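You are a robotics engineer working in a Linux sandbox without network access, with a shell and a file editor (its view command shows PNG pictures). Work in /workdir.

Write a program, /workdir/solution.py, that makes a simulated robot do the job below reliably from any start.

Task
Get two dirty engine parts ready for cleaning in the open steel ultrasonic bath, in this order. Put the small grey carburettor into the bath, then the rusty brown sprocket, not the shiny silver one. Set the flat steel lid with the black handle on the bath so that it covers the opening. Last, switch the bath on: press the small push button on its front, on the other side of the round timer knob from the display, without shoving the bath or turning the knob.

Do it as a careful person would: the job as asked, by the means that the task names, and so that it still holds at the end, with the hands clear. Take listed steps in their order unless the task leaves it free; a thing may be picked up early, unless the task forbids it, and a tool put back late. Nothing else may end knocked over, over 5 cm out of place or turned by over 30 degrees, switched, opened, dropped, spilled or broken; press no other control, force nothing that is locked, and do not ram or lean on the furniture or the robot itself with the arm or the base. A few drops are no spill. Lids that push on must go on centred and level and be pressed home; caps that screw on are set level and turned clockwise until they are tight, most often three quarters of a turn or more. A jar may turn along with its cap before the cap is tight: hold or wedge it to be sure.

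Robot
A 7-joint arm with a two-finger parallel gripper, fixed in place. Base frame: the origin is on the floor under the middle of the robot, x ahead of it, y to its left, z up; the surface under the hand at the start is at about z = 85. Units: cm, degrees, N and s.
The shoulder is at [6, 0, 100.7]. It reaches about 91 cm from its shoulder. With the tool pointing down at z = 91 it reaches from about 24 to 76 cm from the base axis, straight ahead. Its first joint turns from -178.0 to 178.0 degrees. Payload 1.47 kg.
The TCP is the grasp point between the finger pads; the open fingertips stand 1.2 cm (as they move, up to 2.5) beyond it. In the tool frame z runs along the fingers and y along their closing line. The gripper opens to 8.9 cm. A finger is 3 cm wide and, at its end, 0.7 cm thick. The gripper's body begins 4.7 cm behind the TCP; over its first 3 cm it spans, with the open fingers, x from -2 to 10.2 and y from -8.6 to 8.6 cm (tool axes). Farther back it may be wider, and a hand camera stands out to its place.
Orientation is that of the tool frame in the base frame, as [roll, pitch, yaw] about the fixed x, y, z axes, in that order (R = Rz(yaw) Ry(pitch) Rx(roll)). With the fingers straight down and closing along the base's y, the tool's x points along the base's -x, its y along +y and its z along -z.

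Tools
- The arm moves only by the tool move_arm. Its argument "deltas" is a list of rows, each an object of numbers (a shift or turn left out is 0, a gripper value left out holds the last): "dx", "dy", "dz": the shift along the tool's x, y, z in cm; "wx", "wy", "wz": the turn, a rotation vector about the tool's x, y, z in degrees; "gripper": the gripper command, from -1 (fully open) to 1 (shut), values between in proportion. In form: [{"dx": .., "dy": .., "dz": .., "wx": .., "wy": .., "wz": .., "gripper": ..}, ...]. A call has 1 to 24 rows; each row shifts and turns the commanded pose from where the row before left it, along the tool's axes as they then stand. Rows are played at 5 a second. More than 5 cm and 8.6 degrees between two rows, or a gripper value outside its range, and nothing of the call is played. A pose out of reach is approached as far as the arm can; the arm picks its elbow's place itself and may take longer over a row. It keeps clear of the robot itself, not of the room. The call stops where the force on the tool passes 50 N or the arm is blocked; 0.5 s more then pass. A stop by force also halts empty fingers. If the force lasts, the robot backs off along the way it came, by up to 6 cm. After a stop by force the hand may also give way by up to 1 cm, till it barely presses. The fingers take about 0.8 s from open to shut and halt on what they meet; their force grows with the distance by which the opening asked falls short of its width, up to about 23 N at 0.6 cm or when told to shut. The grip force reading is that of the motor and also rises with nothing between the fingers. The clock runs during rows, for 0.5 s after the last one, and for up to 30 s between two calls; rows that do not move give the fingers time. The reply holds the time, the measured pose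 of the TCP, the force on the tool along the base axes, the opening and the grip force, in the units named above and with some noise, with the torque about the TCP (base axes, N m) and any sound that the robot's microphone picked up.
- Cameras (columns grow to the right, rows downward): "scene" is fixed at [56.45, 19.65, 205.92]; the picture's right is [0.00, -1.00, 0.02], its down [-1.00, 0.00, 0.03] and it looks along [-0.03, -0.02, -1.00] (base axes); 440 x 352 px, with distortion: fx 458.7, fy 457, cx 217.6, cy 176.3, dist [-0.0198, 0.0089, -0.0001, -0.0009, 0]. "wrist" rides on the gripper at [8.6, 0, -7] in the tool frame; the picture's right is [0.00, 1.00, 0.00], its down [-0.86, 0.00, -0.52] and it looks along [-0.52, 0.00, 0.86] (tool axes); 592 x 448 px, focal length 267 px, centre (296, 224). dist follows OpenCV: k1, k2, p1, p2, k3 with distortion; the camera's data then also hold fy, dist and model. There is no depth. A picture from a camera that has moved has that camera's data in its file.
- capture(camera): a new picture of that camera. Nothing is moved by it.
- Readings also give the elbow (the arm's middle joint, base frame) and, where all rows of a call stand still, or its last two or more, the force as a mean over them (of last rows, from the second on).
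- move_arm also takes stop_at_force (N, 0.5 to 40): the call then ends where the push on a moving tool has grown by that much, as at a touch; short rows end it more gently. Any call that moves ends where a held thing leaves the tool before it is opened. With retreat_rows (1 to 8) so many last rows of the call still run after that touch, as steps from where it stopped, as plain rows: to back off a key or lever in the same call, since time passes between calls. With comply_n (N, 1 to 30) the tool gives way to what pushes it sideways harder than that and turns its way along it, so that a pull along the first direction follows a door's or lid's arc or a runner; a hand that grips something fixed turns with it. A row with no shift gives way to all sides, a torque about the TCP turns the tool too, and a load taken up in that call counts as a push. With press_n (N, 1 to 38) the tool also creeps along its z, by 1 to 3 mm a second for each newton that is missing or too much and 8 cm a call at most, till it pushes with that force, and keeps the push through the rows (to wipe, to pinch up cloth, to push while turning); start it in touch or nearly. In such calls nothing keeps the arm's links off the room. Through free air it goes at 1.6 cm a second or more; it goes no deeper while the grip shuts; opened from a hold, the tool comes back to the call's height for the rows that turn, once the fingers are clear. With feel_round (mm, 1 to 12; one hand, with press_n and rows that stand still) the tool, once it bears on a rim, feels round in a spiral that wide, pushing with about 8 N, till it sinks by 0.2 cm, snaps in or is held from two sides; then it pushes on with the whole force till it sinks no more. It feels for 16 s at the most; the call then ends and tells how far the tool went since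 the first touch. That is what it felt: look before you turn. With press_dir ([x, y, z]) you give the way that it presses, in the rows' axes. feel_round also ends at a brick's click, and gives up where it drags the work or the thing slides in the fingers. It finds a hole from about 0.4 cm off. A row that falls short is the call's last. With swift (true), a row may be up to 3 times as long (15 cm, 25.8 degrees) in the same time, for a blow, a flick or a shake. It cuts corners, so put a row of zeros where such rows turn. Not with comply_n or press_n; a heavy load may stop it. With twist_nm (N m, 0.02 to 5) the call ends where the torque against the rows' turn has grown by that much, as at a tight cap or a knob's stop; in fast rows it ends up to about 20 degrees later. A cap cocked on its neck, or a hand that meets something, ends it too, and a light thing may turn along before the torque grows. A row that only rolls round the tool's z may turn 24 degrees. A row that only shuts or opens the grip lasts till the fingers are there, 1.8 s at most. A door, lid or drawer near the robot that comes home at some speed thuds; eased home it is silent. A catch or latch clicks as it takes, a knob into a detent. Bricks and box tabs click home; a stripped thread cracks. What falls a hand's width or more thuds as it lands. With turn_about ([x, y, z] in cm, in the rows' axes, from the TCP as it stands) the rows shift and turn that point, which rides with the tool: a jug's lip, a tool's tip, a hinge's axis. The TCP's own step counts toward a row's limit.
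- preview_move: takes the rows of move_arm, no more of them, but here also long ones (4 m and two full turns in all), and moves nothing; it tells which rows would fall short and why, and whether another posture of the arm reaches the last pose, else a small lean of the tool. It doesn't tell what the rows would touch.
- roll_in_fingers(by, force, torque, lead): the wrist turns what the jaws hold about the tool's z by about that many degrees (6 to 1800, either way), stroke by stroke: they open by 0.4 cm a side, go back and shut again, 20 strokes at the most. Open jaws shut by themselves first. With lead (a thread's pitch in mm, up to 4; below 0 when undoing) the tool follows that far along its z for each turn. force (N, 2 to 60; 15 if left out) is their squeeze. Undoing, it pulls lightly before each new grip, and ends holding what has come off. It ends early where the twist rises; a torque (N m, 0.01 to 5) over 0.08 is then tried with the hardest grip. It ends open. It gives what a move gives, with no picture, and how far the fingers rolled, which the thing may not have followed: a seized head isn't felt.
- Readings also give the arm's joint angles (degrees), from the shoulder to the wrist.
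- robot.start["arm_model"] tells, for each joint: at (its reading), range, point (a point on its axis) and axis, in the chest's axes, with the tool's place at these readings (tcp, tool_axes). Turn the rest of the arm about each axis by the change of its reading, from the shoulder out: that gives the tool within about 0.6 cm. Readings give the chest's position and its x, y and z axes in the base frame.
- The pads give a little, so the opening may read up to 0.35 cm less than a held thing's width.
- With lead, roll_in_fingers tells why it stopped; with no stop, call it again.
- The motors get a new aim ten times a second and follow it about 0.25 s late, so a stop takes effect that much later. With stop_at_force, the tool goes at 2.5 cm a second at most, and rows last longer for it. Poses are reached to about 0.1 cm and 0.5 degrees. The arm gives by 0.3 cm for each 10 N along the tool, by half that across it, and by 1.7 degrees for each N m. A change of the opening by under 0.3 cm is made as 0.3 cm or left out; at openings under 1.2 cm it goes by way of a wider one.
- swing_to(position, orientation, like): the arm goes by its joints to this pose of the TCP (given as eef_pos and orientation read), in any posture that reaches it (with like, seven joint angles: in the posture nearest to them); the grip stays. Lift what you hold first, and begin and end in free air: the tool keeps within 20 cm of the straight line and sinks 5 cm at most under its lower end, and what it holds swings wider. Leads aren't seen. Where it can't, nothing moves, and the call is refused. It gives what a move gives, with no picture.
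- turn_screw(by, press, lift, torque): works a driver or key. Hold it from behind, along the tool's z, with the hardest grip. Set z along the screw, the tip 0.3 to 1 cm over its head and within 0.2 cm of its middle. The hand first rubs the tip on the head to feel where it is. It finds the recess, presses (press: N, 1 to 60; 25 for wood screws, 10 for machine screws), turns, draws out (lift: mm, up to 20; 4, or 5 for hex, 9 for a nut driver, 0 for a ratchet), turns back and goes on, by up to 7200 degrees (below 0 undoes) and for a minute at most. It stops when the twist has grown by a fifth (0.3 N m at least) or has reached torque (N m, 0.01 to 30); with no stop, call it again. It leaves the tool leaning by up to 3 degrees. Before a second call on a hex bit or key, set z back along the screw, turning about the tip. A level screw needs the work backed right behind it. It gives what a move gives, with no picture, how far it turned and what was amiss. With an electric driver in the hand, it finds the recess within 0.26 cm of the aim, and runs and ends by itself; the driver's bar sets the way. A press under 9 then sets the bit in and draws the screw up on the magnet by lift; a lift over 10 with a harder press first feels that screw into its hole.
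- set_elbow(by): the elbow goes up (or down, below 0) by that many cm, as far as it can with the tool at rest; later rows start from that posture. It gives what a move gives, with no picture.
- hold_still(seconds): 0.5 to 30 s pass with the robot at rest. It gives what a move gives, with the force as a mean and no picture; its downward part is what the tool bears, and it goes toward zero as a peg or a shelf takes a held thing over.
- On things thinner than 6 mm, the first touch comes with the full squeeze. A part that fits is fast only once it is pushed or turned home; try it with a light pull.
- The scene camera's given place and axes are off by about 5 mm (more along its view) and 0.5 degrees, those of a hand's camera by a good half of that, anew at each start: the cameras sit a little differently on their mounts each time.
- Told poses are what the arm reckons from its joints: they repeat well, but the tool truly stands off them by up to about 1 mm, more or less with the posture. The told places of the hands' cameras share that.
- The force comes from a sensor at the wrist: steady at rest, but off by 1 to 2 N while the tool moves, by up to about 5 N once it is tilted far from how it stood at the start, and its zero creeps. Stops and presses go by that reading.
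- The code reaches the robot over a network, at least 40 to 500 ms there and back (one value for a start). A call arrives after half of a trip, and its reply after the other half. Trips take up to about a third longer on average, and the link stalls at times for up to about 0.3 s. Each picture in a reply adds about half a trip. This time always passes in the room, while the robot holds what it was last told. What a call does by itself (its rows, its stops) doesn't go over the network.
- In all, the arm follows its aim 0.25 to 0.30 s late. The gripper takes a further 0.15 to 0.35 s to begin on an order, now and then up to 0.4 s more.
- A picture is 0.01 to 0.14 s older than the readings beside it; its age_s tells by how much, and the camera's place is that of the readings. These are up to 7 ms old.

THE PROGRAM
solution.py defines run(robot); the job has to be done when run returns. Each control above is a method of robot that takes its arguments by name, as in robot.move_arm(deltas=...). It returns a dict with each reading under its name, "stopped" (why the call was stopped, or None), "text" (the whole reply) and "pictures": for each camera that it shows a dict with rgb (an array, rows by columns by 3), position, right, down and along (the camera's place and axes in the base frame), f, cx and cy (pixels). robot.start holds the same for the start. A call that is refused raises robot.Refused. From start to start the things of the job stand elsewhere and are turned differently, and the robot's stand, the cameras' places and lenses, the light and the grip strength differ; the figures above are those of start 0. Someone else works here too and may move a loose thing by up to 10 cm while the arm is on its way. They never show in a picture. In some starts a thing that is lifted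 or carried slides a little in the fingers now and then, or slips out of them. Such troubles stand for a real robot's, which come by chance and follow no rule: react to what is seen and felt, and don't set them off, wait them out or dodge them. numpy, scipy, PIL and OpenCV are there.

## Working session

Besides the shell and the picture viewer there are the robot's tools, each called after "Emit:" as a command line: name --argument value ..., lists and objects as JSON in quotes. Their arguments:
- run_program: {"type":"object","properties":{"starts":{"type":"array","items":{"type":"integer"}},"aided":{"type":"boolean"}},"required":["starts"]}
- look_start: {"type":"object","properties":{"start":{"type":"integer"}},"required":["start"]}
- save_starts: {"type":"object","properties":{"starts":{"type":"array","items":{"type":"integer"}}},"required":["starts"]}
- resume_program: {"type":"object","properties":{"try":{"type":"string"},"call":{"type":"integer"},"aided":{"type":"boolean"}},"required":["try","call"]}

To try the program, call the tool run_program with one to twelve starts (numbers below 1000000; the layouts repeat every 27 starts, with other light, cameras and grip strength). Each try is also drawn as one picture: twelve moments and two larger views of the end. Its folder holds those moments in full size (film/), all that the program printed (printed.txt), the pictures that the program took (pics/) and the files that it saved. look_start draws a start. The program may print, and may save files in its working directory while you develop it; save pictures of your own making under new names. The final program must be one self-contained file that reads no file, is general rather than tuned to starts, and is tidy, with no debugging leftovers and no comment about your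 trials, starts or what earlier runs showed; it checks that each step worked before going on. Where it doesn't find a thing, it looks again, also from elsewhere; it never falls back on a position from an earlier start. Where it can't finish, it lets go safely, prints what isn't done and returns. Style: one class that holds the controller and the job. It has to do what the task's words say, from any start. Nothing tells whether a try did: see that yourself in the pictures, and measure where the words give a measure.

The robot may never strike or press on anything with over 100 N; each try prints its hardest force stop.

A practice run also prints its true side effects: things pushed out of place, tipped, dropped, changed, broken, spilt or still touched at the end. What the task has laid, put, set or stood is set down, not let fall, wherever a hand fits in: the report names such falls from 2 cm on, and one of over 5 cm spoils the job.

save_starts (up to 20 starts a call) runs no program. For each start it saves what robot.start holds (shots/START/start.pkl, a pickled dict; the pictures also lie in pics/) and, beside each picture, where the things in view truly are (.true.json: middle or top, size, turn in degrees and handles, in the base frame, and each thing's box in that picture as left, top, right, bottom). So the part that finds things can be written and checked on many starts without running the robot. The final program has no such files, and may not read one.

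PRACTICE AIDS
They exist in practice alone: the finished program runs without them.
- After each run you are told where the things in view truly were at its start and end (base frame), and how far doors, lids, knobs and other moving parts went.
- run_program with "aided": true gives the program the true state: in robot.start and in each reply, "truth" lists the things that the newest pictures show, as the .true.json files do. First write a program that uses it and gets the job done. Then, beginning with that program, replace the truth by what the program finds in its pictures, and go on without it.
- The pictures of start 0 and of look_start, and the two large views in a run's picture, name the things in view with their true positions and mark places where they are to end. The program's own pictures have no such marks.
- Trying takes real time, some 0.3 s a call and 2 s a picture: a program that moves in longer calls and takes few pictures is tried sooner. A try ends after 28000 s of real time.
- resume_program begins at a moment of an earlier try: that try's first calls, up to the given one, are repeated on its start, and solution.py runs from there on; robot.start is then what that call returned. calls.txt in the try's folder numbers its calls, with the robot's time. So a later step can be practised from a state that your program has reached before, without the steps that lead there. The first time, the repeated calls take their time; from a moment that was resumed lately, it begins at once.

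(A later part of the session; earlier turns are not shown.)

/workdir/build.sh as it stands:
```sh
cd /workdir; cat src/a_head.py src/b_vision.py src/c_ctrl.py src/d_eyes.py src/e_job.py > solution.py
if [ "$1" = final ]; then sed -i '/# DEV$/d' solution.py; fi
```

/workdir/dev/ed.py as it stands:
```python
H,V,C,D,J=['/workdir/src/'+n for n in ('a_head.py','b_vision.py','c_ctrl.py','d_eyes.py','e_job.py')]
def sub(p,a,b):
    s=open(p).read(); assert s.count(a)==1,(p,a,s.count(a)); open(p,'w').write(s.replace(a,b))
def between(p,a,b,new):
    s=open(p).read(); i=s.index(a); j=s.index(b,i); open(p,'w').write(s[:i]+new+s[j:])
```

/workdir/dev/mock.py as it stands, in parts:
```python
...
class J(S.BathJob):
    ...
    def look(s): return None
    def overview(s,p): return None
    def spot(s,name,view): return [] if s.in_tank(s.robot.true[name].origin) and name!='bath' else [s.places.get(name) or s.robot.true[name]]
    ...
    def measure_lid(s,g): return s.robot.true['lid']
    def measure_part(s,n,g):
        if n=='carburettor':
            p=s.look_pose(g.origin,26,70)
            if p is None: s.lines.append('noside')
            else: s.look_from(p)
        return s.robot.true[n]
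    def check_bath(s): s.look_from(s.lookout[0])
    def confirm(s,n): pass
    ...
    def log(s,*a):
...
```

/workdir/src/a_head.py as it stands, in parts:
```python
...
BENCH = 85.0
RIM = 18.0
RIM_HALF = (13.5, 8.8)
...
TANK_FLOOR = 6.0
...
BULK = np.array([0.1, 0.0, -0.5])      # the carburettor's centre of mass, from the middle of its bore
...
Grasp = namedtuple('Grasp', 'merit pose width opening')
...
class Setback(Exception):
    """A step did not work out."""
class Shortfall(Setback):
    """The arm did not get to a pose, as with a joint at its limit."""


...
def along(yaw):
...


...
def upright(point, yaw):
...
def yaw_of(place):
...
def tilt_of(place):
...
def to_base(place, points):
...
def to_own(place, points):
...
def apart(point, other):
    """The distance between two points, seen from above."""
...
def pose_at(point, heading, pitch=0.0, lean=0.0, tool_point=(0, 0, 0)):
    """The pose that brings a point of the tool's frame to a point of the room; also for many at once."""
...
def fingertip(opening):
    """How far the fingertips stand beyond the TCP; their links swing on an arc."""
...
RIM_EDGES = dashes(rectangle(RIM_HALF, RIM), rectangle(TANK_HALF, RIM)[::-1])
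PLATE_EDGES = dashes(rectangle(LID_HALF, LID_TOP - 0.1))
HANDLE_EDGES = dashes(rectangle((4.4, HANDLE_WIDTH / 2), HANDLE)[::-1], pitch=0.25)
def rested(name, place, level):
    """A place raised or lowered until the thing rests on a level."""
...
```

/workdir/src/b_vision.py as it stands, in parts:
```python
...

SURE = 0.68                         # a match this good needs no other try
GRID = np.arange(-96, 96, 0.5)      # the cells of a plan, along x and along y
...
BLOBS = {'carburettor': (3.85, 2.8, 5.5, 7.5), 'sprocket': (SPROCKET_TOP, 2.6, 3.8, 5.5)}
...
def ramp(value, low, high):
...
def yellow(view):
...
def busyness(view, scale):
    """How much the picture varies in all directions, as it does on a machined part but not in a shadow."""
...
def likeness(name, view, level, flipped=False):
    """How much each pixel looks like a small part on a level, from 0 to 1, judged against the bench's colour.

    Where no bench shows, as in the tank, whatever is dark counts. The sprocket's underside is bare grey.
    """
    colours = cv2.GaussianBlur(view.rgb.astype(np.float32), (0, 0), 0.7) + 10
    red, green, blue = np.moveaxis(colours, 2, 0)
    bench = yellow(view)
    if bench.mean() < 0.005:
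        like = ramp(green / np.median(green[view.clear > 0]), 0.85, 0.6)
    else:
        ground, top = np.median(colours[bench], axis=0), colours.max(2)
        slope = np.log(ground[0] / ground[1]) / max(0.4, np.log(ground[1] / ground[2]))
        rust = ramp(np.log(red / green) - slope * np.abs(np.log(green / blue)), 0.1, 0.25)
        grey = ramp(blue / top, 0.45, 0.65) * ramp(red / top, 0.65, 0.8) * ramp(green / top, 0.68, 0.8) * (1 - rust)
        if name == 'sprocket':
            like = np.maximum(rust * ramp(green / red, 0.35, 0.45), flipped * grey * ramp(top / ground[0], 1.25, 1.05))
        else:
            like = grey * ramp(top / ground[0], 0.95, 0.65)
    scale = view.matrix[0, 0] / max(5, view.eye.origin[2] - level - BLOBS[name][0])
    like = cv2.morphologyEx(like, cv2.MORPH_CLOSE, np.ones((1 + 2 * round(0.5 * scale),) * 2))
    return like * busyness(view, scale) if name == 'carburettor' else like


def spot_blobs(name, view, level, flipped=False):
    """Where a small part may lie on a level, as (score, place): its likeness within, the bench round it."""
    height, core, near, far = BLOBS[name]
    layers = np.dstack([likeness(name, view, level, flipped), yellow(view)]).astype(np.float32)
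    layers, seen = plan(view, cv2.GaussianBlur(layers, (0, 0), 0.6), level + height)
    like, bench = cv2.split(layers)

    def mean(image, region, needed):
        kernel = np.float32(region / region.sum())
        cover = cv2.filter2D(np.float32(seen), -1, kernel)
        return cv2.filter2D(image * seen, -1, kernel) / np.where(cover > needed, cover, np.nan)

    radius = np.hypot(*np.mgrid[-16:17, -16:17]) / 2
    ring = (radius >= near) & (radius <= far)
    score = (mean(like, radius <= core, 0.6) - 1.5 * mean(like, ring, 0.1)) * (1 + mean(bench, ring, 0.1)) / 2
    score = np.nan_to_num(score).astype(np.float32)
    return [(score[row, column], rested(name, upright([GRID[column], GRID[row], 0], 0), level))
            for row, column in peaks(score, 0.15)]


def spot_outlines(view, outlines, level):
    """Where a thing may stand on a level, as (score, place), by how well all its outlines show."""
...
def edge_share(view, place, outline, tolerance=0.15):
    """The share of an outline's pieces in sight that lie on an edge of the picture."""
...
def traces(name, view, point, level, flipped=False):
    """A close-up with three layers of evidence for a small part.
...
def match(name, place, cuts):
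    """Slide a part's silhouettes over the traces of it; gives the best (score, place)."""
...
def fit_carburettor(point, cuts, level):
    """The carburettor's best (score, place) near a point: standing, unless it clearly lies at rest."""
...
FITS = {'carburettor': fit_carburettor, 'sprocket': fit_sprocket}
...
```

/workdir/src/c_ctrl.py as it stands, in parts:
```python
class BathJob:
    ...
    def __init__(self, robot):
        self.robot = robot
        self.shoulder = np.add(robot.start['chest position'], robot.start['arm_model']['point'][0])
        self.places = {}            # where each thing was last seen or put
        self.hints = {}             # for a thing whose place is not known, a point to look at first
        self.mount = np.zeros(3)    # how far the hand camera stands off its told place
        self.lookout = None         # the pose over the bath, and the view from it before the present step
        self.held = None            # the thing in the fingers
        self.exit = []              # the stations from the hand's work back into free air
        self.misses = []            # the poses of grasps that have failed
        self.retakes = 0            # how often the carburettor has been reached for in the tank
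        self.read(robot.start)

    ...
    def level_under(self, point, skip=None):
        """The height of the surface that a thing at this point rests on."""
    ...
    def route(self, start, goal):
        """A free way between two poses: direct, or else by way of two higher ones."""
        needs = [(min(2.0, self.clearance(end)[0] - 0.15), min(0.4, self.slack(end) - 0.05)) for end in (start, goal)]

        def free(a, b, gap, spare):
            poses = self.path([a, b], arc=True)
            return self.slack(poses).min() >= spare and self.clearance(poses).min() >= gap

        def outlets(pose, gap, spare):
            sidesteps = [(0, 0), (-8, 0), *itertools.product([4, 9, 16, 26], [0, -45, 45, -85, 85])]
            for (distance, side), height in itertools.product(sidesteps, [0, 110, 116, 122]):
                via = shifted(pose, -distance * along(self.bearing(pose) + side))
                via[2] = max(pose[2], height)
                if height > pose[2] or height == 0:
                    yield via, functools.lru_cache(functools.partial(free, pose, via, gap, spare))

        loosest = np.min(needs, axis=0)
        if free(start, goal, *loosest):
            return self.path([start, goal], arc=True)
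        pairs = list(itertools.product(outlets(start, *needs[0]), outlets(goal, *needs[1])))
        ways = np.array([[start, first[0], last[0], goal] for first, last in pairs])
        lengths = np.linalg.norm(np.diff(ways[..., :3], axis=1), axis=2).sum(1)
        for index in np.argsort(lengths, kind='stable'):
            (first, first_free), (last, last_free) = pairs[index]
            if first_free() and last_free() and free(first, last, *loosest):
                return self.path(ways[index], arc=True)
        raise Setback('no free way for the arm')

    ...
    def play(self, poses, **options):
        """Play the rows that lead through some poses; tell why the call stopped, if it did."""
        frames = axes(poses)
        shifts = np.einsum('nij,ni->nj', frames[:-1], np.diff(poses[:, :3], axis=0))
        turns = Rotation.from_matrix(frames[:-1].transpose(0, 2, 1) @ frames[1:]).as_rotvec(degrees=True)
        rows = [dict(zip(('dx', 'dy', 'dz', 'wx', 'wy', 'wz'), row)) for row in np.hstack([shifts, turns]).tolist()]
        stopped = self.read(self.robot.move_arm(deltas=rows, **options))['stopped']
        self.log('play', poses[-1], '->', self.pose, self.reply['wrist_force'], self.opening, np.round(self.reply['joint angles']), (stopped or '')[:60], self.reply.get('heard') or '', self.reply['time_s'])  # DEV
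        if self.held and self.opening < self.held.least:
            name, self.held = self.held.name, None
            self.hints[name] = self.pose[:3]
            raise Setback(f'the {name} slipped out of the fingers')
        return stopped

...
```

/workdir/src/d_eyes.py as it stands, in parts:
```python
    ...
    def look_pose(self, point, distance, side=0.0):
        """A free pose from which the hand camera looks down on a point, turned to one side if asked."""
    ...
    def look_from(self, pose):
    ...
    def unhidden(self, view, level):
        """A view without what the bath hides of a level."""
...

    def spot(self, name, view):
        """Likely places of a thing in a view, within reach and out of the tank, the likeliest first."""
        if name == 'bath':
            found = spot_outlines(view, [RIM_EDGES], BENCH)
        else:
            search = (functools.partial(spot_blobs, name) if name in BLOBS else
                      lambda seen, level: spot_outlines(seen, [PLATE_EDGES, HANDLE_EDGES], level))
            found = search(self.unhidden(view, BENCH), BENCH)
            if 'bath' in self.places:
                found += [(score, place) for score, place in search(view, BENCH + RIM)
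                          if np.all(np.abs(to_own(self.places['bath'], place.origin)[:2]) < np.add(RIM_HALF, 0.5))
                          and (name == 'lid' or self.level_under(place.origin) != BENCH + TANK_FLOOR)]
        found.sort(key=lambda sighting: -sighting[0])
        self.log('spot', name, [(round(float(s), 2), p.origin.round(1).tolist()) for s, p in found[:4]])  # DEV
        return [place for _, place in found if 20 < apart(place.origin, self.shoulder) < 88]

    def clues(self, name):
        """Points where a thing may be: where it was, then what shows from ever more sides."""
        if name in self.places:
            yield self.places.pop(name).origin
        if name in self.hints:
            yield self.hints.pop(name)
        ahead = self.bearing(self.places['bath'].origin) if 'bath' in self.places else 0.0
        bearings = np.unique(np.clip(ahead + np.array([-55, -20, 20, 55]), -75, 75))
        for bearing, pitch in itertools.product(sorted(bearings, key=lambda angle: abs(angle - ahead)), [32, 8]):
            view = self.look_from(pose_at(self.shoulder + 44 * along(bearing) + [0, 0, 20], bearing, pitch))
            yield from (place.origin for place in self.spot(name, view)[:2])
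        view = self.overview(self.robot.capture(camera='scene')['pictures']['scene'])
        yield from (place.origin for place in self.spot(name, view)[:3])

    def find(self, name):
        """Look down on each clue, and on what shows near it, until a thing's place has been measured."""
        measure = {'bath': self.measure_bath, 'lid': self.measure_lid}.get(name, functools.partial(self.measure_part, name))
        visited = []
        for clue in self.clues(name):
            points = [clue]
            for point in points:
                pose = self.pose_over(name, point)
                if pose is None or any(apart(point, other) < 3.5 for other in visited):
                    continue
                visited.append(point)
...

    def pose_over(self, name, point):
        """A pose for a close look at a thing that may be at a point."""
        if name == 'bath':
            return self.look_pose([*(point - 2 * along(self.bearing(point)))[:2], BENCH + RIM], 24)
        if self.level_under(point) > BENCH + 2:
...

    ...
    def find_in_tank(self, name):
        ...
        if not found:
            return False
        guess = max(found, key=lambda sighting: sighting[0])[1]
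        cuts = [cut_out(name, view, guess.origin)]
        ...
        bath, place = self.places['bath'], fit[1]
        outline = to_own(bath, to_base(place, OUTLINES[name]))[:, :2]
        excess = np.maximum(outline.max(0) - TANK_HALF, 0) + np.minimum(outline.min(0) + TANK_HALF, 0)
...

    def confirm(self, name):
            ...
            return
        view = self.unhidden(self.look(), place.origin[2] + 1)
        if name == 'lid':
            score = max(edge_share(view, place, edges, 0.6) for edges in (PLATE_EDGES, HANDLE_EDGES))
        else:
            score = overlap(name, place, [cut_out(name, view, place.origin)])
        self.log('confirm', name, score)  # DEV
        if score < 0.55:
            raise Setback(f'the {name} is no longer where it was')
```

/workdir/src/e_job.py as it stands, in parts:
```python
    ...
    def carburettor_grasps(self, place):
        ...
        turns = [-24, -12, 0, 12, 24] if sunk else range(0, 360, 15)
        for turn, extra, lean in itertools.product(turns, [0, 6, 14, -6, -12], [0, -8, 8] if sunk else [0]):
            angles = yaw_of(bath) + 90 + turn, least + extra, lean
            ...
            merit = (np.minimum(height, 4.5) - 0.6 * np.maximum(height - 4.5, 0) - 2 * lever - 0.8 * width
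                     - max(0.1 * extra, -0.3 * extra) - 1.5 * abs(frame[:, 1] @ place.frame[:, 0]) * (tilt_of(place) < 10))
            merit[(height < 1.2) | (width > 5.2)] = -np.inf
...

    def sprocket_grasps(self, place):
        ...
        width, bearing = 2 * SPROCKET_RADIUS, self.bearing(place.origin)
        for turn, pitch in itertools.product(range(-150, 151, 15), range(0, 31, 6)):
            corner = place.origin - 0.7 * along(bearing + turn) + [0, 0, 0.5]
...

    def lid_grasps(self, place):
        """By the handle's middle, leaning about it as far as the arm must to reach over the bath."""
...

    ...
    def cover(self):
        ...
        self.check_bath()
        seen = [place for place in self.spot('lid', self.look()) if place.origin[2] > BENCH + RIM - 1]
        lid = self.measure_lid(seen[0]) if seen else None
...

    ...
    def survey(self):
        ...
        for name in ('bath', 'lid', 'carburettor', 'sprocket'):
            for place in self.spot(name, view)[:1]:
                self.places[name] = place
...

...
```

View /workdir/dev/m.png

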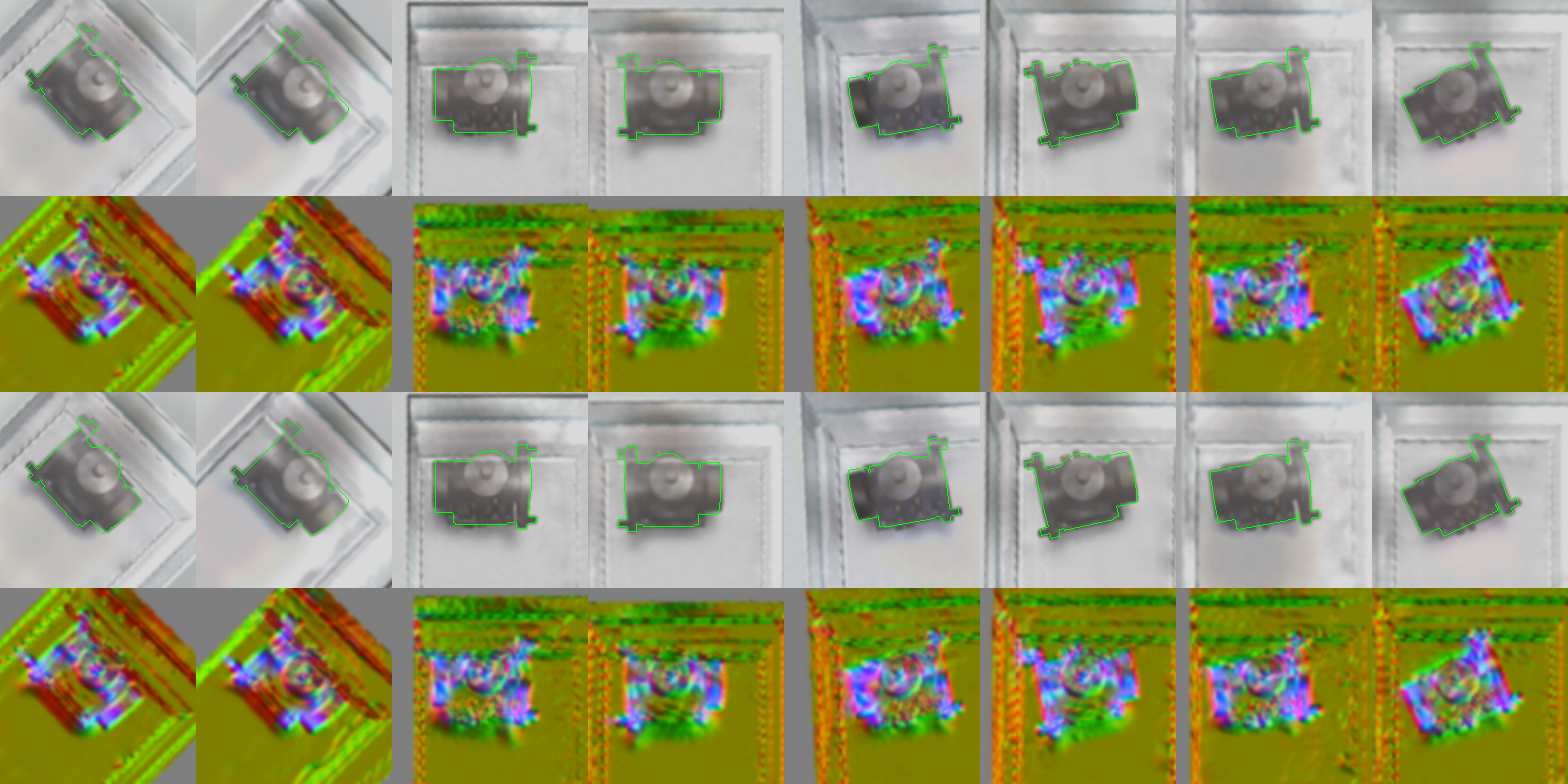

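```bash
cd /workdir/dev; grep -h '^spot lid\|^spot bath' ../runs/031_*/log.txt | sed -E 's/\[[-0-9., ]+\]\)/)/g' | sort | awk 'NR%4==0' | cut -c1-100 | tr '\n' ';'; python3 - <<'E'
from ed import *
between(V,"    colours = cv2.GaussianBlur(view.rgb.astype(np.float32), (0, 0), 0.7) + 10","def spot_blobs",'''    colours = cv2.GaussianBlur(view.rgb.astype(np.float32), (0, 0), 0.7) + 10
    red, green, blue = np.moveaxis(colours, 2, 0)
    scale = view.matrix[0, 0] / max(5, view.eye.origin[2] - level - BLOBS[name][0])
    bench = yellow(view)

    def closed(image):
        return cv2.morphologyEx(image, cv2.MORPH_CLOSE, np.ones((1 + 2 * round(0.5 * scale),) * 2))

    if bench.mean() < 0.005:
        return closed(ramp(green / np.median(green[view.clear > 0]), 0.85, 0.6))
    ground, top = np.median(colours[bench], axis=0), colours.max(2)
    slope = np.log(ground[0] / ground[1]) / max(0.4, np.log(ground[1] / ground[2]))
    rust = ramp(np.log(red / green) - slope * np.abs(np.log(green / blue)), 0.1, 0.25)
    grey = ramp(blue / top, 0.45, 0.65) * ramp(red / top, 0.65, 0.8) * ramp(green / top, 0.68, 0.8) * (1 - rust)
    if name == 'carburettor':
        return closed(grey * ramp(top / ground[0], 0.95, 0.65)) * busyness(view, scale)
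    return closed(np.maximum(rust * ramp(green / red, 0.35, 0.45), flipped * grey * ramp(top / ground[0], 1.25, 1.05)))


''')
between(D,"    def spot(self","    def pose_over",'''    def spot(self, name, view):
        """Sightings of a thing in a view, as (score, place): within reach, out of the tank, the likeliest first."""
        def search(seen, level):
            if name in BLOBS:
                return spot_blobs(name, seen, level, name in self.slipped)
            return spot_outlines(seen, [PLATE_EDGES, HANDLE_EDGES], level)

        if name == 'bath':
            found = spot_outlines(view, [RIM_EDGES], BENCH)
        else:
            found = search(self.unhidden(view, BENCH), BENCH)
            if 'bath' in self.places and (name == 'lid' or name in self.slipped):
                found += [(score, place) for score, place in search(view, BENCH + RIM)
                          if np.all(np.abs(to_own(self.places['bath'], place.origin)[:2]) < np.add(RIM_HALF, 0.5))
                          and (name == 'lid' or self.level_under(place.origin) != BENCH + TANK_FLOOR)]
        found.sort(key=score_of, reverse=True)
        self.log('spot', name, [(round(float(s), 2), p.origin.round(1).tolist()) for s, p in found[:4]])  # DEV
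        return [(score, place) for score, place in found
                if 20 < apart(place.origin, self.shoulder) < 88 and abs(self.bearing(place.origin)) < 105]

    def outlooks(self):
        """Views of the bench: the scene camera's, and the hand camera's from ever more sides."""
        ahead = self.bearing(self.places['bath'].origin) if 'bath' in self.places else 0.0
        bearings = sorted(np.unique(np.clip(ahead + np.array([-50, -15, 15, 50]), -75, 75)), key=lambda to: abs(to - ahead))
        for count, (bearing, pitch) in enumerate(itertools.product(bearings, [32, 8])):
            if count % 4 == 0:
                yield self.overview(self.robot.capture(camera='scene')['pictures']['scene'])
            with contextlib.suppress(Shortfall):
                yield self.look_from(pose_at(self.shoulder + 44 * along(bearing) + [0, 0, 20], bearing, pitch))

    def clues(self, name):
        """Points where a thing may be: where it was last, where it shows clearly, and then where it shows faintly."""
        if name in self.places:
            yield self.places.pop(name).origin
        if name in self.hints:
            yield self.hints.pop(name)
        faint = []
        for view in self.outlooks():
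            seen = self.spot(name, view)[:3]
            yield from (place.origin for score, place in seen if score >= CLEAR)
            faint += [sighting for sighting in seen if sighting[0] < CLEAR]
        yield from (place.origin for _, place in sorted(faint, key=score_of, reverse=True)[:5])

    def find(self, name):
        """Look down on each clue, and on what shows near it, until a thing's place has been measured."""
        measure = {'bath': self.measure_bath, 'lid': self.measure_lid}.get(name, functools.partial(self.measure_part, name))
        visited = []
        for clue in self.clues(name):
            points = [clue]
            for point in points:
                pose = self.pose_over(name, point)
                if pose is None or any(apart(point, other) < 3.5 for other in visited):
                    continue
                visited.append(point)
                with contextlib.suppress(Shortfall):
                    seen = self.spot(name, self.look_from(pose))[:3]
                    here = [guess for _, guess in seen if apart(guess.origin, point) < 4]
                    place = measure(here[0]) if here else None
                    if place:
                        self.log('FOUND', name, place.origin, yaw_of(place), tilt_of(place))  # DEV
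                        self.places[name] = place
                        return
                    points += [guess.origin for score, guess in seen if score >= CLEAR and len(points) < 4]
        raise Setback(f'the {name} is not to be seen')

''')
between(D,"    def measure_part(","    def check_bath",'''    def level_of(self, place, name):
        """The level that a thing outside the tank rests on."""
        if place.origin[2] > BENCH + RIM - 1:
            return BENCH + RIM
        level = self.level_under(place.origin, skip=name)
        return level if level < BENCH + 2 else BENCH

    def trace(self, name, place, view):
        level = self.level_of(place, name)
        return traces(name, self.unhidden(view, level), place.origin, level, name in self.slipped)

    def measure_part(self, name, guess):
        """Fit a small part to its outline; for the carburettor also from other sides, while there is doubt."""
        level = self.level_of(guess, name)
        place = rested(name, guess, level)
        cuts = [self.trace(name, place, self.look())]
        score, place = FITS[name](place.origin, cuts, level)
        for side in (70, -70) if name == 'carburettor' else ():
            pose = self.look_pose(place.origin, 26, side)
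            if score > 0.4 and (score < SURE or tilt_of(place) > 1) and pose is not None:
                self.log('part', name, score, place.origin, tilt_of(place))  # DEV
                with contextlib.suppress(Shortfall):
                    cuts.append(self.trace(name, place, self.look_from(pose)))
                    score, place = fit_carburettor(to_base(place, BULK), cuts, level)
        self.log('part', name, score, place.origin, tilt_of(place))  # DEV
        return place if score > (0.55 if name == 'carburettor' else 0.42) else None

''')
between(D,"        guess = max(found, key=lambda sighting","        outline = to_own(bath",'''        guess = max(found, key=score_of)[1].origin
        bath, (_, place) = self.places['bath'], FITS[name](guess, [traces(name, view, guess, floor)], floor)
        self.log('IN TANK', name, _, place.origin, to_own(bath, place.origin), tilt_of(place))  # DEV
''')
between(D,"        view = self.unhidden(self.look(), place.origin[2] + 1)","            raise Setback(f'the {name} is no longer",'''        if name == 'lid':
            view = self.unhidden(self.look(), place.origin[2] + 1)
            there = max(edge_share(view, place, edges, 0.6) for edges in (PLATE_EDGES, HANDLE_EDGES)) > 0.55
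        else:
            score, seen = match(name, place, [self.trace(name, place, self.look())])
            self.log('confirm', name, score, seen.origin - place.origin)  # DEV
            there = score > 0.3 and apart(seen.origin, place.origin) < 0.9
        if not there:
''')
sub(V,"SURE = 0.68 ","CLEAR = 0.4                         # a sighting this good is followed up at once\nSURE = 0.68 ")
sub(C,"        self.mount = np.zeros(3) ","        self.slipped = set()        # the things that have left the fingers, and may lie any way up\n        self.mount = np.zeros(3) ")
sub(C,"            self.hints[name] = self.pose[:3]\n","            self.hints[name] = self.pose[:3]\n            self.slipped.add(name)\n")
sub(C,"raise Setback('no free way for the arm')","raise Shortfall('there is no free way for the arm')")
sub(H,"The arm did not get to a pose, as with a joint at its limit.","The arm did not get to a pose, as with a joint at its limit or no free way there.")
sub(J,"for place in self.spot(name, view)[:1]:","for _, place in self.spot(name, view)[:1]:")
sub(J,"seen = [place for place in self.spot('lid'","seen = [place for _, place in self.spot('lid'")
E
cat mock.py
```

```text
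spot bath [(0.76, ), (0.38, ), (0.36, ), (0.35, )];spot bath [(0.77, ), (0.37, ), (0.36, ), (0.33, )];spot bath [(0.78, ), (0.44, ), (0.41, ), (0.4, )];spot bath [(0.79, ), (0.38, ), (0.34, ), (0.32, )];spot bath [(0.79, ), (0.43, ), (0.42, ), (0.41, )];spot bath [(0.8, ), (0.41, ), (0.29, )];spot bath [(0.8, ), (0.43, ), (0.42, ), (0.39, )];spot bath [(0.8, ), (0.45, ), (0.41, ), (0.4, )];spot bath [(0.81, ), (0.44, ), (0.28, )];spot bath [(0.82, ), (0.47, ), (0.46, ), (0.4, )];spot lid [(0.72, ), (0.29, ), (0.25, )];spot lid [(0.73, ), (0.29, ), (0.26, )];spot lid [(0.73, ), (0.41, ), (0.3, ), (0.29, )];spot lid [(0.76, ), (0.31, )];spot lid [(0.78, ), (0.27, ), (0.26, )];spot lid [(0.78, ), (0.35, ), (0.28, ), (0.26, )];spot lid [(0.79, ), (0.35, ), (0.32, ), (0.27, )];spot lid [(0.81, ), (0.28, )];spot lid [(0.83, ), (0.35, ), (0.3, ), (0.29, )];import sys,json,pickle,time,os,numpy as np
os.environ['OMP_NUM_THREADS']='1'
sys.path.insert(0,'/workdir'); sys.path.insert(0,'/workdir/dev'); os.chdir('/tmp')
import solution as S
from solution import *
from data import shots
from scipy.spatial.transform import Rotation as Rot
DOWNS=[(-.2,-.97,.14),(-.19,.93,.3),(-.13,.99,-.1),(.91,0,-.42),(.93,0,.37),(.7,.3,.65),(-1,0,0),(-.8,0,-.6),(-.85,.31,-.42)]
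class R:
    class Refused(Exception): pass
    def __init__(s,n,mode):
        _,s.start,_,T=next(shots(rng=[n])); rng=np.random.default_rng(n+1000*mode)
        s.true={k:(upright([*t['centre'][:2],85],t['yaw']+90*(k=='bath')*0) if k=='bath' else rested(k,upright([*t['centre'][:2],0],t['yaw']),85)) for k,t in T.items()}
        if to_own(s.true['bath'],[6,0,100])[1]>0: s.true['bath']=upright(s.true['bath'].origin,yaw_of(s.true['bath'])+180)
        b=s.true['bath']
        if mode in(1,2,4):
            d=np.array(DOWNS[rng.integers(len(DOWNS))],float); d/=np.linalg.norm(d)
            fr=spin(rng.uniform(0,360))@Rot.align_vectors([[0,0,-1]],[d])[0].as_matrix()
            o=s.true['carburettor'].origin if mode==1 else to_base(b,[rng.uniform(-6,6),rng.uniform(-1.5,1.5),0]) if mode==2 else to_base(b,[rng.uniform(-12,12),-rng.uniform(14,19),0])
            s.true['carburettor']=rested('carburettor',Place(o,fr),91 if mode==2 else 85)
        if mode==3: s.true['sprocket']=upright(to_base(b,[rng.uniform(-10,10),-7.4,18]),0)
        if mode==6: s.true['sprocket']=upright(to_base(b,[-np.sign(-to_own(b,[6,0,0])[0])*rng.uniform(-0.5,6),rng.uniform(-2.9,2.9),6]),0); s.y0=to_own(b,s.true['sprocket'].origin)[:2].round(1)
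        if mode==5: s.true['sprocket']=upright(to_base(b,[rng.uniform(-12,12),-rng.uniform(12,17),0]),0)
        s.p=np.array(s.start['eef_pos']); s.R=Rot.from_euler('xyz',s.start['orientation'],degrees=True).as_matrix(); s.w=8.9; s.t=0
    def rep(s,stopped=None):
        return {'eef_pos':s.p.tolist(),'orientation':Rot.from_matrix(s.R).as_euler('xyz',degrees=True).tolist(),'width':s.w,'wrist_force':[0,0,0],'joint angles':[0]*7,'gripper_force':0,'stopped':stopped,'time_s':s.t,'text':''}
    def swing_to(s,position,orientation,like):
        s.p=np.array(position); s.R=Rot.from_euler('xyz',orientation,degrees=True).as_matrix(); return s.rep()
    def move_arm(s,deltas,stop_at_force=None,retreat_rows=0,**kw):
        assert 1<=len(deltas)<=24
        j=s.job
        for r in deltas:
            s.t+=.2
            if 'gripper' in r:
                s.w=j.gw or (1-r['gripper'])/2*8.9; continue
            d=np.array([r['dx'],r['dy'],r['dz']]); w=np.array([r['wx'],r['wy'],r['wz']])
            assert np.linalg.norm(d)<=5 and np.linalg.norm(w)<=8.6,(d,w)
            s.p=s.p+s.R@d; s.R=s.R@Rot.from_rotvec(w,degrees=True).as_matrix()
            j.read(s.rep())
            if j.slack(j.pose)<-.05: j.lines.append('SLACK%.2f'%j.slack(j.pose))
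            if stop_at_force:
                low=to_base(tool_place(j.pose),hand_outline(round(s.w,1)))[:,2].min()
                keep=j.places; j.places={'bath':keep['bath']}; c=j.clearance(j.pose)[0]; j.places=keep
                if low<85 or c<0: return s.rep('force')
        return s.rep()
class J(S.BathJob):
    gw=None
    def look(s): return None
    def overview(s,p): return None
    def spot(s,name,view): return [] if s.in_tank(s.robot.true[name].origin) and name!='bath' else [s.places.get(name) or s.robot.true[name]]
    def grip(s,name,width):
        s.gw=width
        try: super().grip(name,width)
        finally: s.gw=None
    def release(s):
        n=s.held.name; super().release(); s.robot.true[n]=s.places[n]
    def measure_bath(s,g): s.lookout=s.pose,None; return s.robot.true['bath']
    def measure_lid(s,g): return s.robot.true['lid']
    def measure_part(s,n,g):
        if n=='carburettor':
            p=s.look_pose(g.origin,26,70)
            if p is None: s.lines.append('noside')
            else: s.look_from(p)
        return s.robot.true[n]
    def check_bath(s): s.look_from(s.lookout[0])
    def confirm(s,n): pass
    def find_in_tank(s,n):
        s.check_bath()
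        if s.in_tank(s.robot.true[n].origin): s.places[n]=s.robot.true[n]; return True
    def log(s,*a):
        if a[0]=='SETBACK': s.lines.append(str(a[1]))
        if a[0]=='grasp' and a[2] and sys._getframe(2).f_code.co_name=='take': s.lines.append('g%s w%.1f p%.0f h%.1f'%(a[1][0],a[2].width,a[2].pose[4]+abs(a[2].pose[5]),a[2].pose[2]-fingertip(a[2].width)-s.level_under(s.places[a[1]].origin)))
        if a[0]=='berth':
            lo,hi=a[3]; s.lines.append('x%.1f y%.1f p%.0f l%.0f c%.2f/%.2f n%d'%(*(lo+hi)[:2]/2,a[1][4],a[1][5],a[4][0],a[4][1:].min(),len(a[4])))
        if a[0]=='rake': s.lines.append('rake%.1f,%.1f p%.0f'%(*a[4][:2],a[5][4])); s.robot.true['sprocket']=upright(to_base(s.places['bath'],a[1]+a[4]-[0,0,.6]),0)
        if a[0]=='down': s.lines.append('fall%.1f'%a[1][2])
lit=[0]
S.find_button=lambda v,b: np.array([9.5,-9.2,2.6])
def lamp(*a): lit[0]+=1; return lit[0]%2==0
S.lamp_is_lit=lamp
def one(a):
    n,mode=a; cv2.setNumThreads(1)
    r=R(n,mode); t=time.time(); j=J(r); j.lines=[str(getattr(r,'y0',''))]; S.print=lambda *a: j.lines.append(str(a[0])[-22:] if isinstance(a[0],str) else ''); r.job=j; j.run()
    return '%d %.0fs %.0f '%(n,time.time()-t,r.t)+'|'.join(dict.fromkeys(j.lines))
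if __name__=='__main__':
    from multiprocessing import Pool
    mode=int(sys.argv[1])
    with Pool(2) as p:
        for l in p.imap(one,[(int(n),mode) for n in (sys.argv[2:] or range(27))]): print(l[:260])
```

```bash
cd /workdir/dev; python3 - <<'E'
from ed import *
sub(V,"CLEAR = 0.4  ","CLEAR = 0.42 ")
sub(J,"""        for turn, extra, lean in itertools.product(turns, [0, 6, 14, -6, -12], [0, -8, 8] if sunk else [0]):""",
"""        leans = [0, -8, 8] if sunk else [0, -12, 12, -24, 24]
        for turn, extra, lean in itertools.product(turns, [0, 6, 14, 22, -6, -12], leans):""")
sub(J,"""                     - max(0.1 * extra, -0.3 * extra) - 1.5""","""                     - max(0.1 * extra, -0.3 * extra) - 0.15 * abs(lean) * (not sunk)
                     - 1.5""")
between(J,"        for turn, pitch in itertools.product(range(-150, 151, 15), range(0, 31, 6)):","    def lid_grasps","""        for turn, pitch in itertools.product(range(-156, 157, 12), range(-18, 43, 6)):
            side = -1 if pitch < 0 else 1
            corner = place.origin - 0.7 * side * along(bearing + turn) + [0, 0, 0.5]
            pose = pose_at(corner, bearing + turn, pitch, 0, (-1.55 * side, 0, fingertip(width)))
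            yield Grasp(-0.8 * max(pitch, -2 * pitch) - abs(turn) / 60, pose, width, width + 1.7)

""")
sub('/workdir/dev/mock.py',"else [s.places.get(name) or s.robot.true[name]]","else [(1,s.places.get(name) or s.robot.true[name])]")
sub('/workdir/dev/mock.py',"        if mode==3:","        if mode==7: s.true['carburettor']=rested('carburettor',upright(to_base(b,[rng.uniform(-13,13),-rng.uniform(13.3,16),0]),rng.uniform(0,360)),85)\n        if mode==3:")
E
cd ..; sh build.sh; export OPENBLAS_NUM_THREADS=1; timeout 570 python3 dev/mock.py 5
```

```text
0 9s 130 |gc w2.8 p12 h5.1|x-6.8 y-1.0 p14 l7 c0.50/0.91 n9|fall-0.1|gs w6.1 p-12 h0.8|x2.3 y3.1 p12 l0 c0.15/0.15 n11|gl w0.9 p14 h1.1
1 9s 116 |gc w2.8 p12 h5.1|x-5.3 y-1.1 p12 l7 c0.50/1.27 n8|fall-0.1|gs w6.1 p0 h0.5|x2.3 y2.9 p12 l0 c0.15/0.14 n11|gl w0.9 p18 h1.1
2 9s 116 |gc w2.8 p12 h4.9|x-6.8 y-0.9 p14 l7 c0.49/0.90 n8|fall-0.1|gs w6.1 p0 h0.5|x2.3 y1.4 p12 l0 c0.29/0.62 n11|fall0.4|gl w0.9 p20 h1.1
3 12s 113 |gc w2.9 p12 h4.9|x-6.5 y-0.9 p12 l7 c0.50/0.87 n8|fall-0.1|gs w6.1 p36 h1.0|x1.5 y1.5 p14 l0 c0.48/0.73 n10|gl w0.9 p20 h1.1
4 9s 117 |gc w2.8 p12 h5.1|x6.7 y-0.9 p15 l-7 c0.44/0.89 n8|fall-0.1|gs w6.1 p0 h0.5|x-2.3 y2.9 p12 l0 c0.15/0.15 n11|gl w0.9 p15 h1.1
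5 10s 122 |gc w2.8 p16 h4.9|x-6.5 y-0.9 p18 l7 c0.50/0.88 n8|fall-0.1|gs w6.1 p0 h0.5|x1.5 y3.0 p21 l7 c0.15/0.15 n11|gl w0.9 p26 h1.0
6 9s 122 |gc w2.8 p16 h4.9|x-6.7 y-0.9 p18 l7 c0.50/0.89 n9|fall-0.1|gs w6.1 p0 h0.5|x1.5 y3.0 p20 l7 c0.15/0.15 n11|gl w0.9 p26 h1.0
7 11s 105 |gc w2.8 p12 h4.9|x-6.8 y-1.0 p15 l7 c0.49/0.91 n8|fall-0.1|gs w6.1 p42 h1.0|x1.5 y1.6 p14 l0 c0.50/0.89 n10|gl w0.9 p17 h1.1
8 10s 114 |gc w2.8 p12 h4.9|x-6.7 y-0.9 p12 l7 c0.48/0.90 n8|fall-0.1|gs w6.1 p36 h1.0|x1.5 y1.5 p14 l0 c0.48/0.73 n10|gl w0.9 p14 h1.1
9 9s 116 |gc w2.8 p12 h5.1|x-6.9 y-1.1 p12 l14 c0.48/0.92 n8|fall-0.1|gs w6.1 p0 h0.5|x2.3 y2.9 p12 l0 c0.15/0.14 n11|gl w0.9 p18 h1.1
10 10s 104 |gc w2.8 p12 h4.9|x-6.8 y-1.0 p15 l7 c0.49/0.91 n8|fall-0.1|gs w6.1 p42 h1.0|x1.5 y1.6 p14 l0 c0.50/0.89 n10|gl w0.9 p14 h1.1
11 24s 119 |gc w2.8 p18 h4.9|x-6.6 y-0.9 p20 l7 c0.41/0.89 n8|fall-0.1|gs w6.1 p-12 h0.8|x2.3 y0.0 p15 l0 c0.37/0.68 n9|fall2.3|gl w0.9 p28 h1.0
12 13s 113 |gc w2.8 p12 h5.1|x-6.9 y-1.1 p12 l14 c0.48/0.92 n8|fall-0.1|gs w6.1 p0 h0.5|x2.3 y1.4 p12 l0 c0.29/0.62 n11|fall0.4|gl w0.9 p20 h1.1
13 9s 116 |gc w2.8 p12 h5.1|x-5.3 y-1.1 p14 l7 c0.50/1.13 n8|fall-0.1|gs w6.1 p0 h0.5|x2.3 y2.9 p12 l0 c0.15/0.14 n11|gl w0.9 p18 h1.1
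14 11s 110 |gc w2.8 p18 h6.2|x5.6 y-0.8 p18 l0 c0.50/0.99 n8|fall-0.1|gs w6.1 p0 h0.5|x-2.3 y1.4 p14 l0 c0.02/0.40 n11|fall0.1|gl w0.9 p21 h1.1
15 18s 108 |gc w2.8 p18 h4.9|x-6.9 y-1.1 p18 l14 c0.50/0.92 n8|fall-0.1|gs w6.1 p42 h1.0|x2.3 y3.0 p24 l0 c0.08/0.12 n10|fall1.4|gl w0.9 p28 h1.0
16 14s 116 |gc w2.9 p22 h4.9|x-6.9 y-1.1 p20 l14 c0.50/0.92 n8|fall-0.1|gs w6.1 p0 h0.5|x1.5 y3.0 p22 l7 c0.07/0.14 n10|fall0.7|gl w0.9 p27 h1.0
17 10s 121 |gc w2.8 p12 h5.1|x-6.9 y-1.1 p12 l14 c0.43/0.92 n8|fall-0.1|gs w6.1 p0 h0.5|x2.3 y2.9 p12 l0 c0.15/0.14 n11|gl w0.9 p18 h1.1
18 10s 124 |gc w2.8 p12 h5.1|x5.8 y-0.9 p12 l-7 c0.50/1.04 n8|fall-0.1|gs w6.1 p-12 h0.8|x-2.3 y3.1 p14 l0 c0.15/0.15 n11|gl w0.9 p20 h1.1
19 12s 105 |gc w2.9 p12 h4.9|x-6.5 y-0.9 p12 l7 c0.50/0.87 n8|fall-0.1|gs w6.1 p36 h1.0|x1.5 y1.5 p14 l0 c0.48/0.73 n10|gl w0.9 p18 h1.1
20 13s 110 |gc w2.8 p12 h5.1|x-5.3 y-1.1 p12 l7 c0.50/1.27 n8|fall-0.1|gs w6.1 p42 h1.0|x3.0 y1.6 p14 l-7 c0.50/0.84 n10|gl w0.9 p20 h1.1
21 11s 122 |gc w2.9 p12 h4.9|x-6.5 y-0.9 p12 l7 c0.50/0.87 n8|fall-0.1|gs w6.1 p0 h0.5|x2.3 y1.4 p12 l0 c0.29/0.68 n11|fall0.4|gl w0.9 p20 h1.1
22 12s 123 |gc w2.8 p12 h5.1|x-6.9 y-1.1 p12 l14 c0.48/0.92 n8|fall-0.1|gs w6.1 p-12 h0.8|x2.3 y3.1 p14 l0 c0.15/0.15 n11|gl w0.9 p22 h1.0
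23 12s 132 |gc w2.8 p12 h5.1|x5.8 y-0.9 p12 l-7 c0.50/1.04 n8|fall-0.1|gs w6.1 p-12 h0.8|x-2.3 y3.1 p12 l0 c0.15/0.14 n11|gl w0.9 p20 h1.1
24 19s 144 |gc w2.8 p14 h4.9|x-6.8 y-0.9 p15 l7 c0.48/0.90 n8|fall-0.1|gs w6.1 p36 h1.0|x3.0 y2.9 p21 l-7 c0.14/0.15 n10|fall3.1|the sprocket did not get down into the tank|gs w6.1 p36 h0.8|x2.3 y2.9 p21 l0 c0.15/0.15 n10|gl w0.9 p24 h1.0
25 10s 122 |gc w2.8 p12 h4.9|x-6.6 y-0.9 p12 l7 c0.50/0.89 n8|fall-0.1|gs w6.1 p0 h0.5|x2.3 y1.4 p12 l0 c0.29/0.62 n11|fall0.4|gl w0.9 p20 h1.1
26 11s 108 |gc w2.8 p15 h4.9|x-6.7 y-0.9 p16 l7 c0.50/0.90 n8|fall-0.1|gs w6.1 p42 h1.0|x2.3 y1.6 p15 l0 c0.35/0.51 n10|gl w0.9 p24 h1.0
```

```bash
cd /workdir; export OPENBLAS_NUM_THREADS=1; for m in 7 4 1; do timeout 570 python3 dev/mock.py $m | cut -c1-150 | sed 's/|gs.*gl .*$//' ; done
```

```text
0 9s 114 |gc w2.8 p26 h5.0|x-6.6 y0.0 p24 l7 c0.48/0.88 n8|fall-0.1
1 9s 105 |gc w2.8 p26 h5.6|x-5.9 y-0.9 p22 l7 c0.50/1.10 n8|fall-0.1
2 9s 109 |gc w2.8 p12 h6.1|x-6.0 y-1.0 p12 l0 c0.50/1.11 n8|fall-0.1
3 10s 113 |gc w2.8 p26 h6.3|x-5.5 y-0.8 p24 l0 c0.50/0.99 n9|fall-0.1
4 10s 108 |gc w2.8 p34 h4.8|x5.9 y0.0 p26 l-7 c0.50/0.90 n8|fall-0.1
5 10s 116 |gc w2.8 p22 h5.2|x-6.1 y-1.0 p18 l7 c0.44/1.10 n8|fall-0.1
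6 9s 111 |gc w2.8 p30 h4.7|x-6.7 y-0.9 p20 l7 c0.50/0.90 n8|fall-0.1
7 8s 109 |gc w2.8 p12 h5.2|x-6.1 y-1.0 p12 l7 c0.40/1.08 n8|fall-0.1
8 9s 111 |gc w2.8 p26 h5.2|x-6.1 y-1.0 p20 l7 c0.47/1.16 n10|fall-0.1
9 9s 109 |gc w2.8 p34 h5.7|x-6.5 y-0.9 p24 l7 c0.42/0.87 n8|fall-0.1
10 10s 103 |gc w2.9 p24 h5.9|x-5.4 y-0.8 p12 l0 c0.50/0.99 n10|fall-0.1
11 16s 104 |gc w2.8 p32 h5.6|x-6.5 y-0.9 p22 l7 c0.40/0.87 n8|fall-0.1
12 9s 105 |gc w2.8 p12 h5.2|x-6.1 y-1.0 p12 l7 c0.47/1.15 n9|fall-0.1
13 9s 105 |gc w2.8 p26 h5.0|x-6.9 y-1.1 p22 l14 c0.46/0.92 n8|fall-0.1
14 9s 106 |gc w2.8 p12 h5.4|x6.3 y-0.8 p14 l-7 c0.50/0.85 n8|fall-0.1
15 15s 110 |gc w2.8 p24 h5.2|x-6.0 y-1.0 p20 l7 c0.46/1.16 n8|fall-0.1
16 13s 108 |gc w2.8 p30 h6.2|x-6.6 y-0.9 p30 l7 c0.50/0.89 n9|fall-0.1
17 9s 118 |gc w2.8 p34 h5.4|x-6.0 y-1.0 p24 l7 c0.48/1.12 n8|fall-0.1
18 9s 105 |gc w2.8 p26 h5.6|x6.8 y-1.1 p20 l-7 c0.50/0.91 n7|fall-0.1
19 9s 114 |gc w2.8 p18 h5.4|x-6.1 y-1.1 p18 l7 c0.50/1.23 n8|fall-0.1
20 9s 106 |gc w2.8 p34 h5.4|x-6.0 y-1.0 p24 l7 c0.48/1.11 n8|fall-0.1
21 9s 109 |gc w2.9 p18 h4.9|x-6.5 y-0.9 p18 l7 c0.48/0.88 n8|fall-0.1
22 9s 112 |gc w2.8 p26 h6.3|x-5.6 y-0.8 p26 l0 c0.41/0.99 n8|fall-0.1
23 9s 112 |gc w2.8 p12 h6.1|x6.1 y-1.0 p12 l0 c0.50/1.20 n8|fall-0.1
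24 9s 104 |gc w2.8 p28 h6.2|x-5.3 y-0.9 p27 l0 c0.42/1.00 n8|fall-0.1
25 8s 107 |gc w2.9 p12 h4.9|x-6.5 y-0.9 p12 l7 c0.50/0.87 n8|fall-0.1
26 8s 111 |gc w2.8 p15 h5.9|x-6.4 y-0.9 p16 l7 c0.39/0.86 n9|fall-0.1
0 10s 112 |gc w2.8 p12 h5.3|x-6.9 y-0.8 p12 l7 c0.50/0.87 n8|fall-0.1
1 9s 106 |gc w4.7 p34 h6.1|x-5.7 y-0.8 p28 l7 c0.44/0.92 n8|fall-0.1
2 71s 296 |gc w3.6 p12 h1.2|x-3.1 y1.9 p12 l0 c0.04/0.10 n10|fall3.6|the carburettor did not get down into the tank|gc w3.6 p12 h0.2|gc w3.6 p12 h0.1|
3 49s 166 |gc w1.7 p38 h4.8|x-6.3 y-0.9 p22 l7 c0.46/0.85 n7|there is no free way for the arm|gc w1.7 p38 h3.8|gc w1.7 p38 h2.8|gc w1.7 p38 h1.8|gc w1
4 11s 108 |gc w4.8 p24 h4.0|x6.9 y1.0 p12 l-14 c0.30/0.70 n9|fall0.4
5 12s 115 |gc w4.7 p22 h6.0|x-6.3 y-1.1 p18 l7 c0.50/0.85 n7|fall-0.1
6 45s 170 |gc w1.5 p34 h4.8|x-5.9 y-0.9 p22 l7 c0.47/0.80 n7|there is no free way for the arm|gc w1.5 p34 h3.8|gc w1.5 p34 h2.8|gc w1.5 p34 h1.8|gc w1
7 11s 107 |gc w4.8 p12 h5.0|x-6.8 y-1.0 p12 l14 c0.50/0.91 n8|fall-0.1
8 13s 113 |gc w3.8 p12 h4.5|x-5.7 y1.0 p12 l7 c0.47/0.67 n8|fall-0.1
9 10s 111 |gc w4.5 p12 h4.5|x-6.9 y0.7 p12 l14 c0.50/0.83 n9|fall-0.1
10 10s 110 |gc w3.6 p12 h4.9|x-6.1 y-0.9 p15 l7 c0.50/1.03 n8|fall-0.1
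11 15s 109 |gc w4.6 p18 h4.2|x-5.3 y1.0 p21 l7 c0.50/0.76 n8|fall-0.1
12 9s 104 |gc w4.8 p34 h6.1|x-5.7 y-0.7 p28 l7 c0.50/0.86 n9|fall-0.1
13 9s 113 |gc w3.6 p12 h4.9|x-6.1 y-0.8 p12 l7 c0.50/0.95 n9|fall-0.1
14 8s 106 |gc w1.5 p18 h4.9|x5.8 y-1.0 p15 l-7 c0.50/0.80 n9|fall-0.1
15 14s 108 |gc w3.6 p18 h4.7|x-6.9 y-0.8 p20 l14 c0.50/0.92 n8|fall-0.1
16 9s 109 |gc w4.9 p22 h5.7|x-6.8 y-0.9 p18 l7 c0.50/0.91 n8|fall-0.1
17 7s 118 |gc w2.8 p12 h4.5|x-5.9 y0.6 p12 l7 c0.38/0.71 n8|fall-0.1
18 7s 106 |gc w4.5 p26 h4.1|x6.0 y0.7 p14 l-14 c0.50/0.84 n9|fall-0.1
19 18s 110 |gc w2.8 p12 h3.0|x-3.0 y0.8 p12 l0 c0.47/0.79 n9|fall-0.1
20 10s 107 |gc w3.6 p34 h4.2|x-6.9 y-1.0 p20 l14 c0.50/0.91 n8|fall-0.1
21 9s 110 |gc w4.8 p38 h5.8|x-6.7 y-0.8 p26 l14 c0.50/0.90 n9|fall-0.1
22 7s 123 |gc w1.5 p36 h4.7|x-5.9 y-0.7 p14 l14 c0.50/0.80 n8|fall-0.1
23 8s 112 |gc w4.7 p26 h4.6|x6.8 y-0.7 p18 l-14 c0.50/0.87 n8|fall-0.1
24 12s 150 |gc w1.7 p14 h4.5|x-5.2 y-0.0 p14 l0 c0.50/1.10 n9|fall-0.1|gs w6.1 p0 h0.5|x3.0 y3.0 p20 l-7 c0.11/0.12 n11|fall3.2|the sprocket did not g
25 7s 108 |gc w4.9 p12 h5.5|x-6.8 y-0.9 p12 l7 c0.50/0.91 n8|fall-0.1
26 6s 116 |gc w4.8 p27 h4.5|x-6.1 y-0.7 p14 l14 c0.50/0.90 n8|fall-0.1
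0 9s 116 |gc w4.3 p12 h4.0|x-4.8 y2.0 p12 l7 c0.15/0.15 n9|fall0.1
1 7s 109 |gc w2.8 p12 h4.5|x-6.0 y0.7 p12 l7 c0.30/0.75 n8|fall0.1
2 31s 208 |gc w4.8 p24 h4.5|x-6.1 y-1.2 p12 l14 c0.50/1.00 n8|there is no free way for the arm|gc w4.8 p24 h3.5|gc w4.8 p24 h2.5|gc w4.8 p24 h1.5|gc w
3 7s 121 |gc w1.5 p36 h4.7|x-5.9 y-0.7 p14 l14 c0.50/0.80 n8|fall-0.1
4 7s 107 |gc w4.6 p12 h5.3|x6.2 y-0.7 p12 l-7 c0.42/0.88 n8|fall-0.1
5 7s 116 |gc w3.6 p16 h5.7|x-6.8 y-0.8 p16 l7 c0.50/0.91 n8|fall-0.1
6 7s 109 |gc w4.6 p16 h4.5|x-6.7 y-0.8 p18 l14 c0.50/0.89 n8|fall-0.1
7 8s 107 |gc w1.5 p18 h4.9|x-5.2 y-0.8 p18 l0 c0.50/0.88 n10|fall-0.1
8 7s 111 |gc w3.6 p12 h4.9|x-6.1 y-0.9 p15 l7 c0.50/1.07 n8|fall-0.1
9 9s 112 |gc w4.5 p12 h4.5|x-6.8 y0.7 p12 l14 c0.50/0.82 n9|fall-0.1
10 7s 106 |gc w4.5 p12 h4.5|x-6.8 y0.7 p12 l14 c0.50/0.77 n9|fall-0.1
11 12s 110 |gc w1.6 p42 h4.8|x-5.9 y-0.7 p20 l14 c0.50/0.81 n8|fall-0.1
12 7s 109 |gc w4.5 p12 h4.5|x-6.8 y0.7 p12 l14 c0.50/0.80 n9|fall-0.1
13 8s 112 |gc w4.3 p12 h4.0|x-7.0 y2.0 p12 l14 c0.15/0.15 n8|fall0.1
14 9s 103 |gc w3.6 p26 h5.1|x6.8 y-0.0 p16 l-7 c0.50/0.78 n9|fall-0.1
15 44s 165 |gc w5.2 p18 h5.7|x-6.8 y-0.9 p22 l7 c0.50/0.90 n8|there is no free way for the arm|gc w5.2 p18 h4.7|gc w5.2 p18 h3.7|gc w5.2 p18 h2.7|gc w
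16 11s 108 |gc w5.1 p22 h5.8|x-6.9 y-0.9 p20 l7 c0.50/0.92 n9|fall-0.1
17 12s 119 |gc w4.8 p12 h5.6|x-5.6 y-0.8 p12 l7 c0.50/0.90 n8|fall-0.1
18 14s 111 |gc w2.9 p12 h4.5|x4.9 y0.7 p12 l-7 c0.43/0.86 n8|fall-0.1
19 10s 110 |gc w3.6 p12 h4.9|x-6.1 y-0.7 p12 l7 c0.50/0.83 n8|fall-0.1
20 11s 110 |gc w2.9 p24 h4.8|x-6.8 y-0.9 p12 l7 c0.50/0.91 n8|fall-0.1
21 8s 112 |gc w4.3 p12 h4.0|x-7.0 y2.0 p12 l14 c0.15/0.15 n8|fall0.1
22 6s 115 |gc w2.8 p12 h5.3|x-6.9 y-0.8 p12 l7 c0.50/0.86 n9|fall-0.1
23 55s 257 |gc w4.3 p12 h2.9|x6.6 y1.4 p12 l-7 c0.15/0.15 n8|fall4.5|the carburettor did not get down into the tank|gc w4.3 p12 h1.9|gc w4.3 p12 h0.9|
24 29s 173 |gc w4.6 p26 h5.0|x-6.8 y0.0 p14 l14 c0.50/0.91 n8|there is no free way for the arm|gc w4.6 p26 h4.0|x-6.8 y-0.0 p14 l14 c0.50/0.91 n8|gc w
25 6s 109 |gc w4.5 p12 h4.5|x-6.8 y0.7 p12 l14 c0.50/0.82 n9|fall-0.1
26 6s 113 |gc w5.1 p15 h5.6|x-6.7 y-0.9 p18 l7 c0.50/0.90 n8|fall-0.1
```

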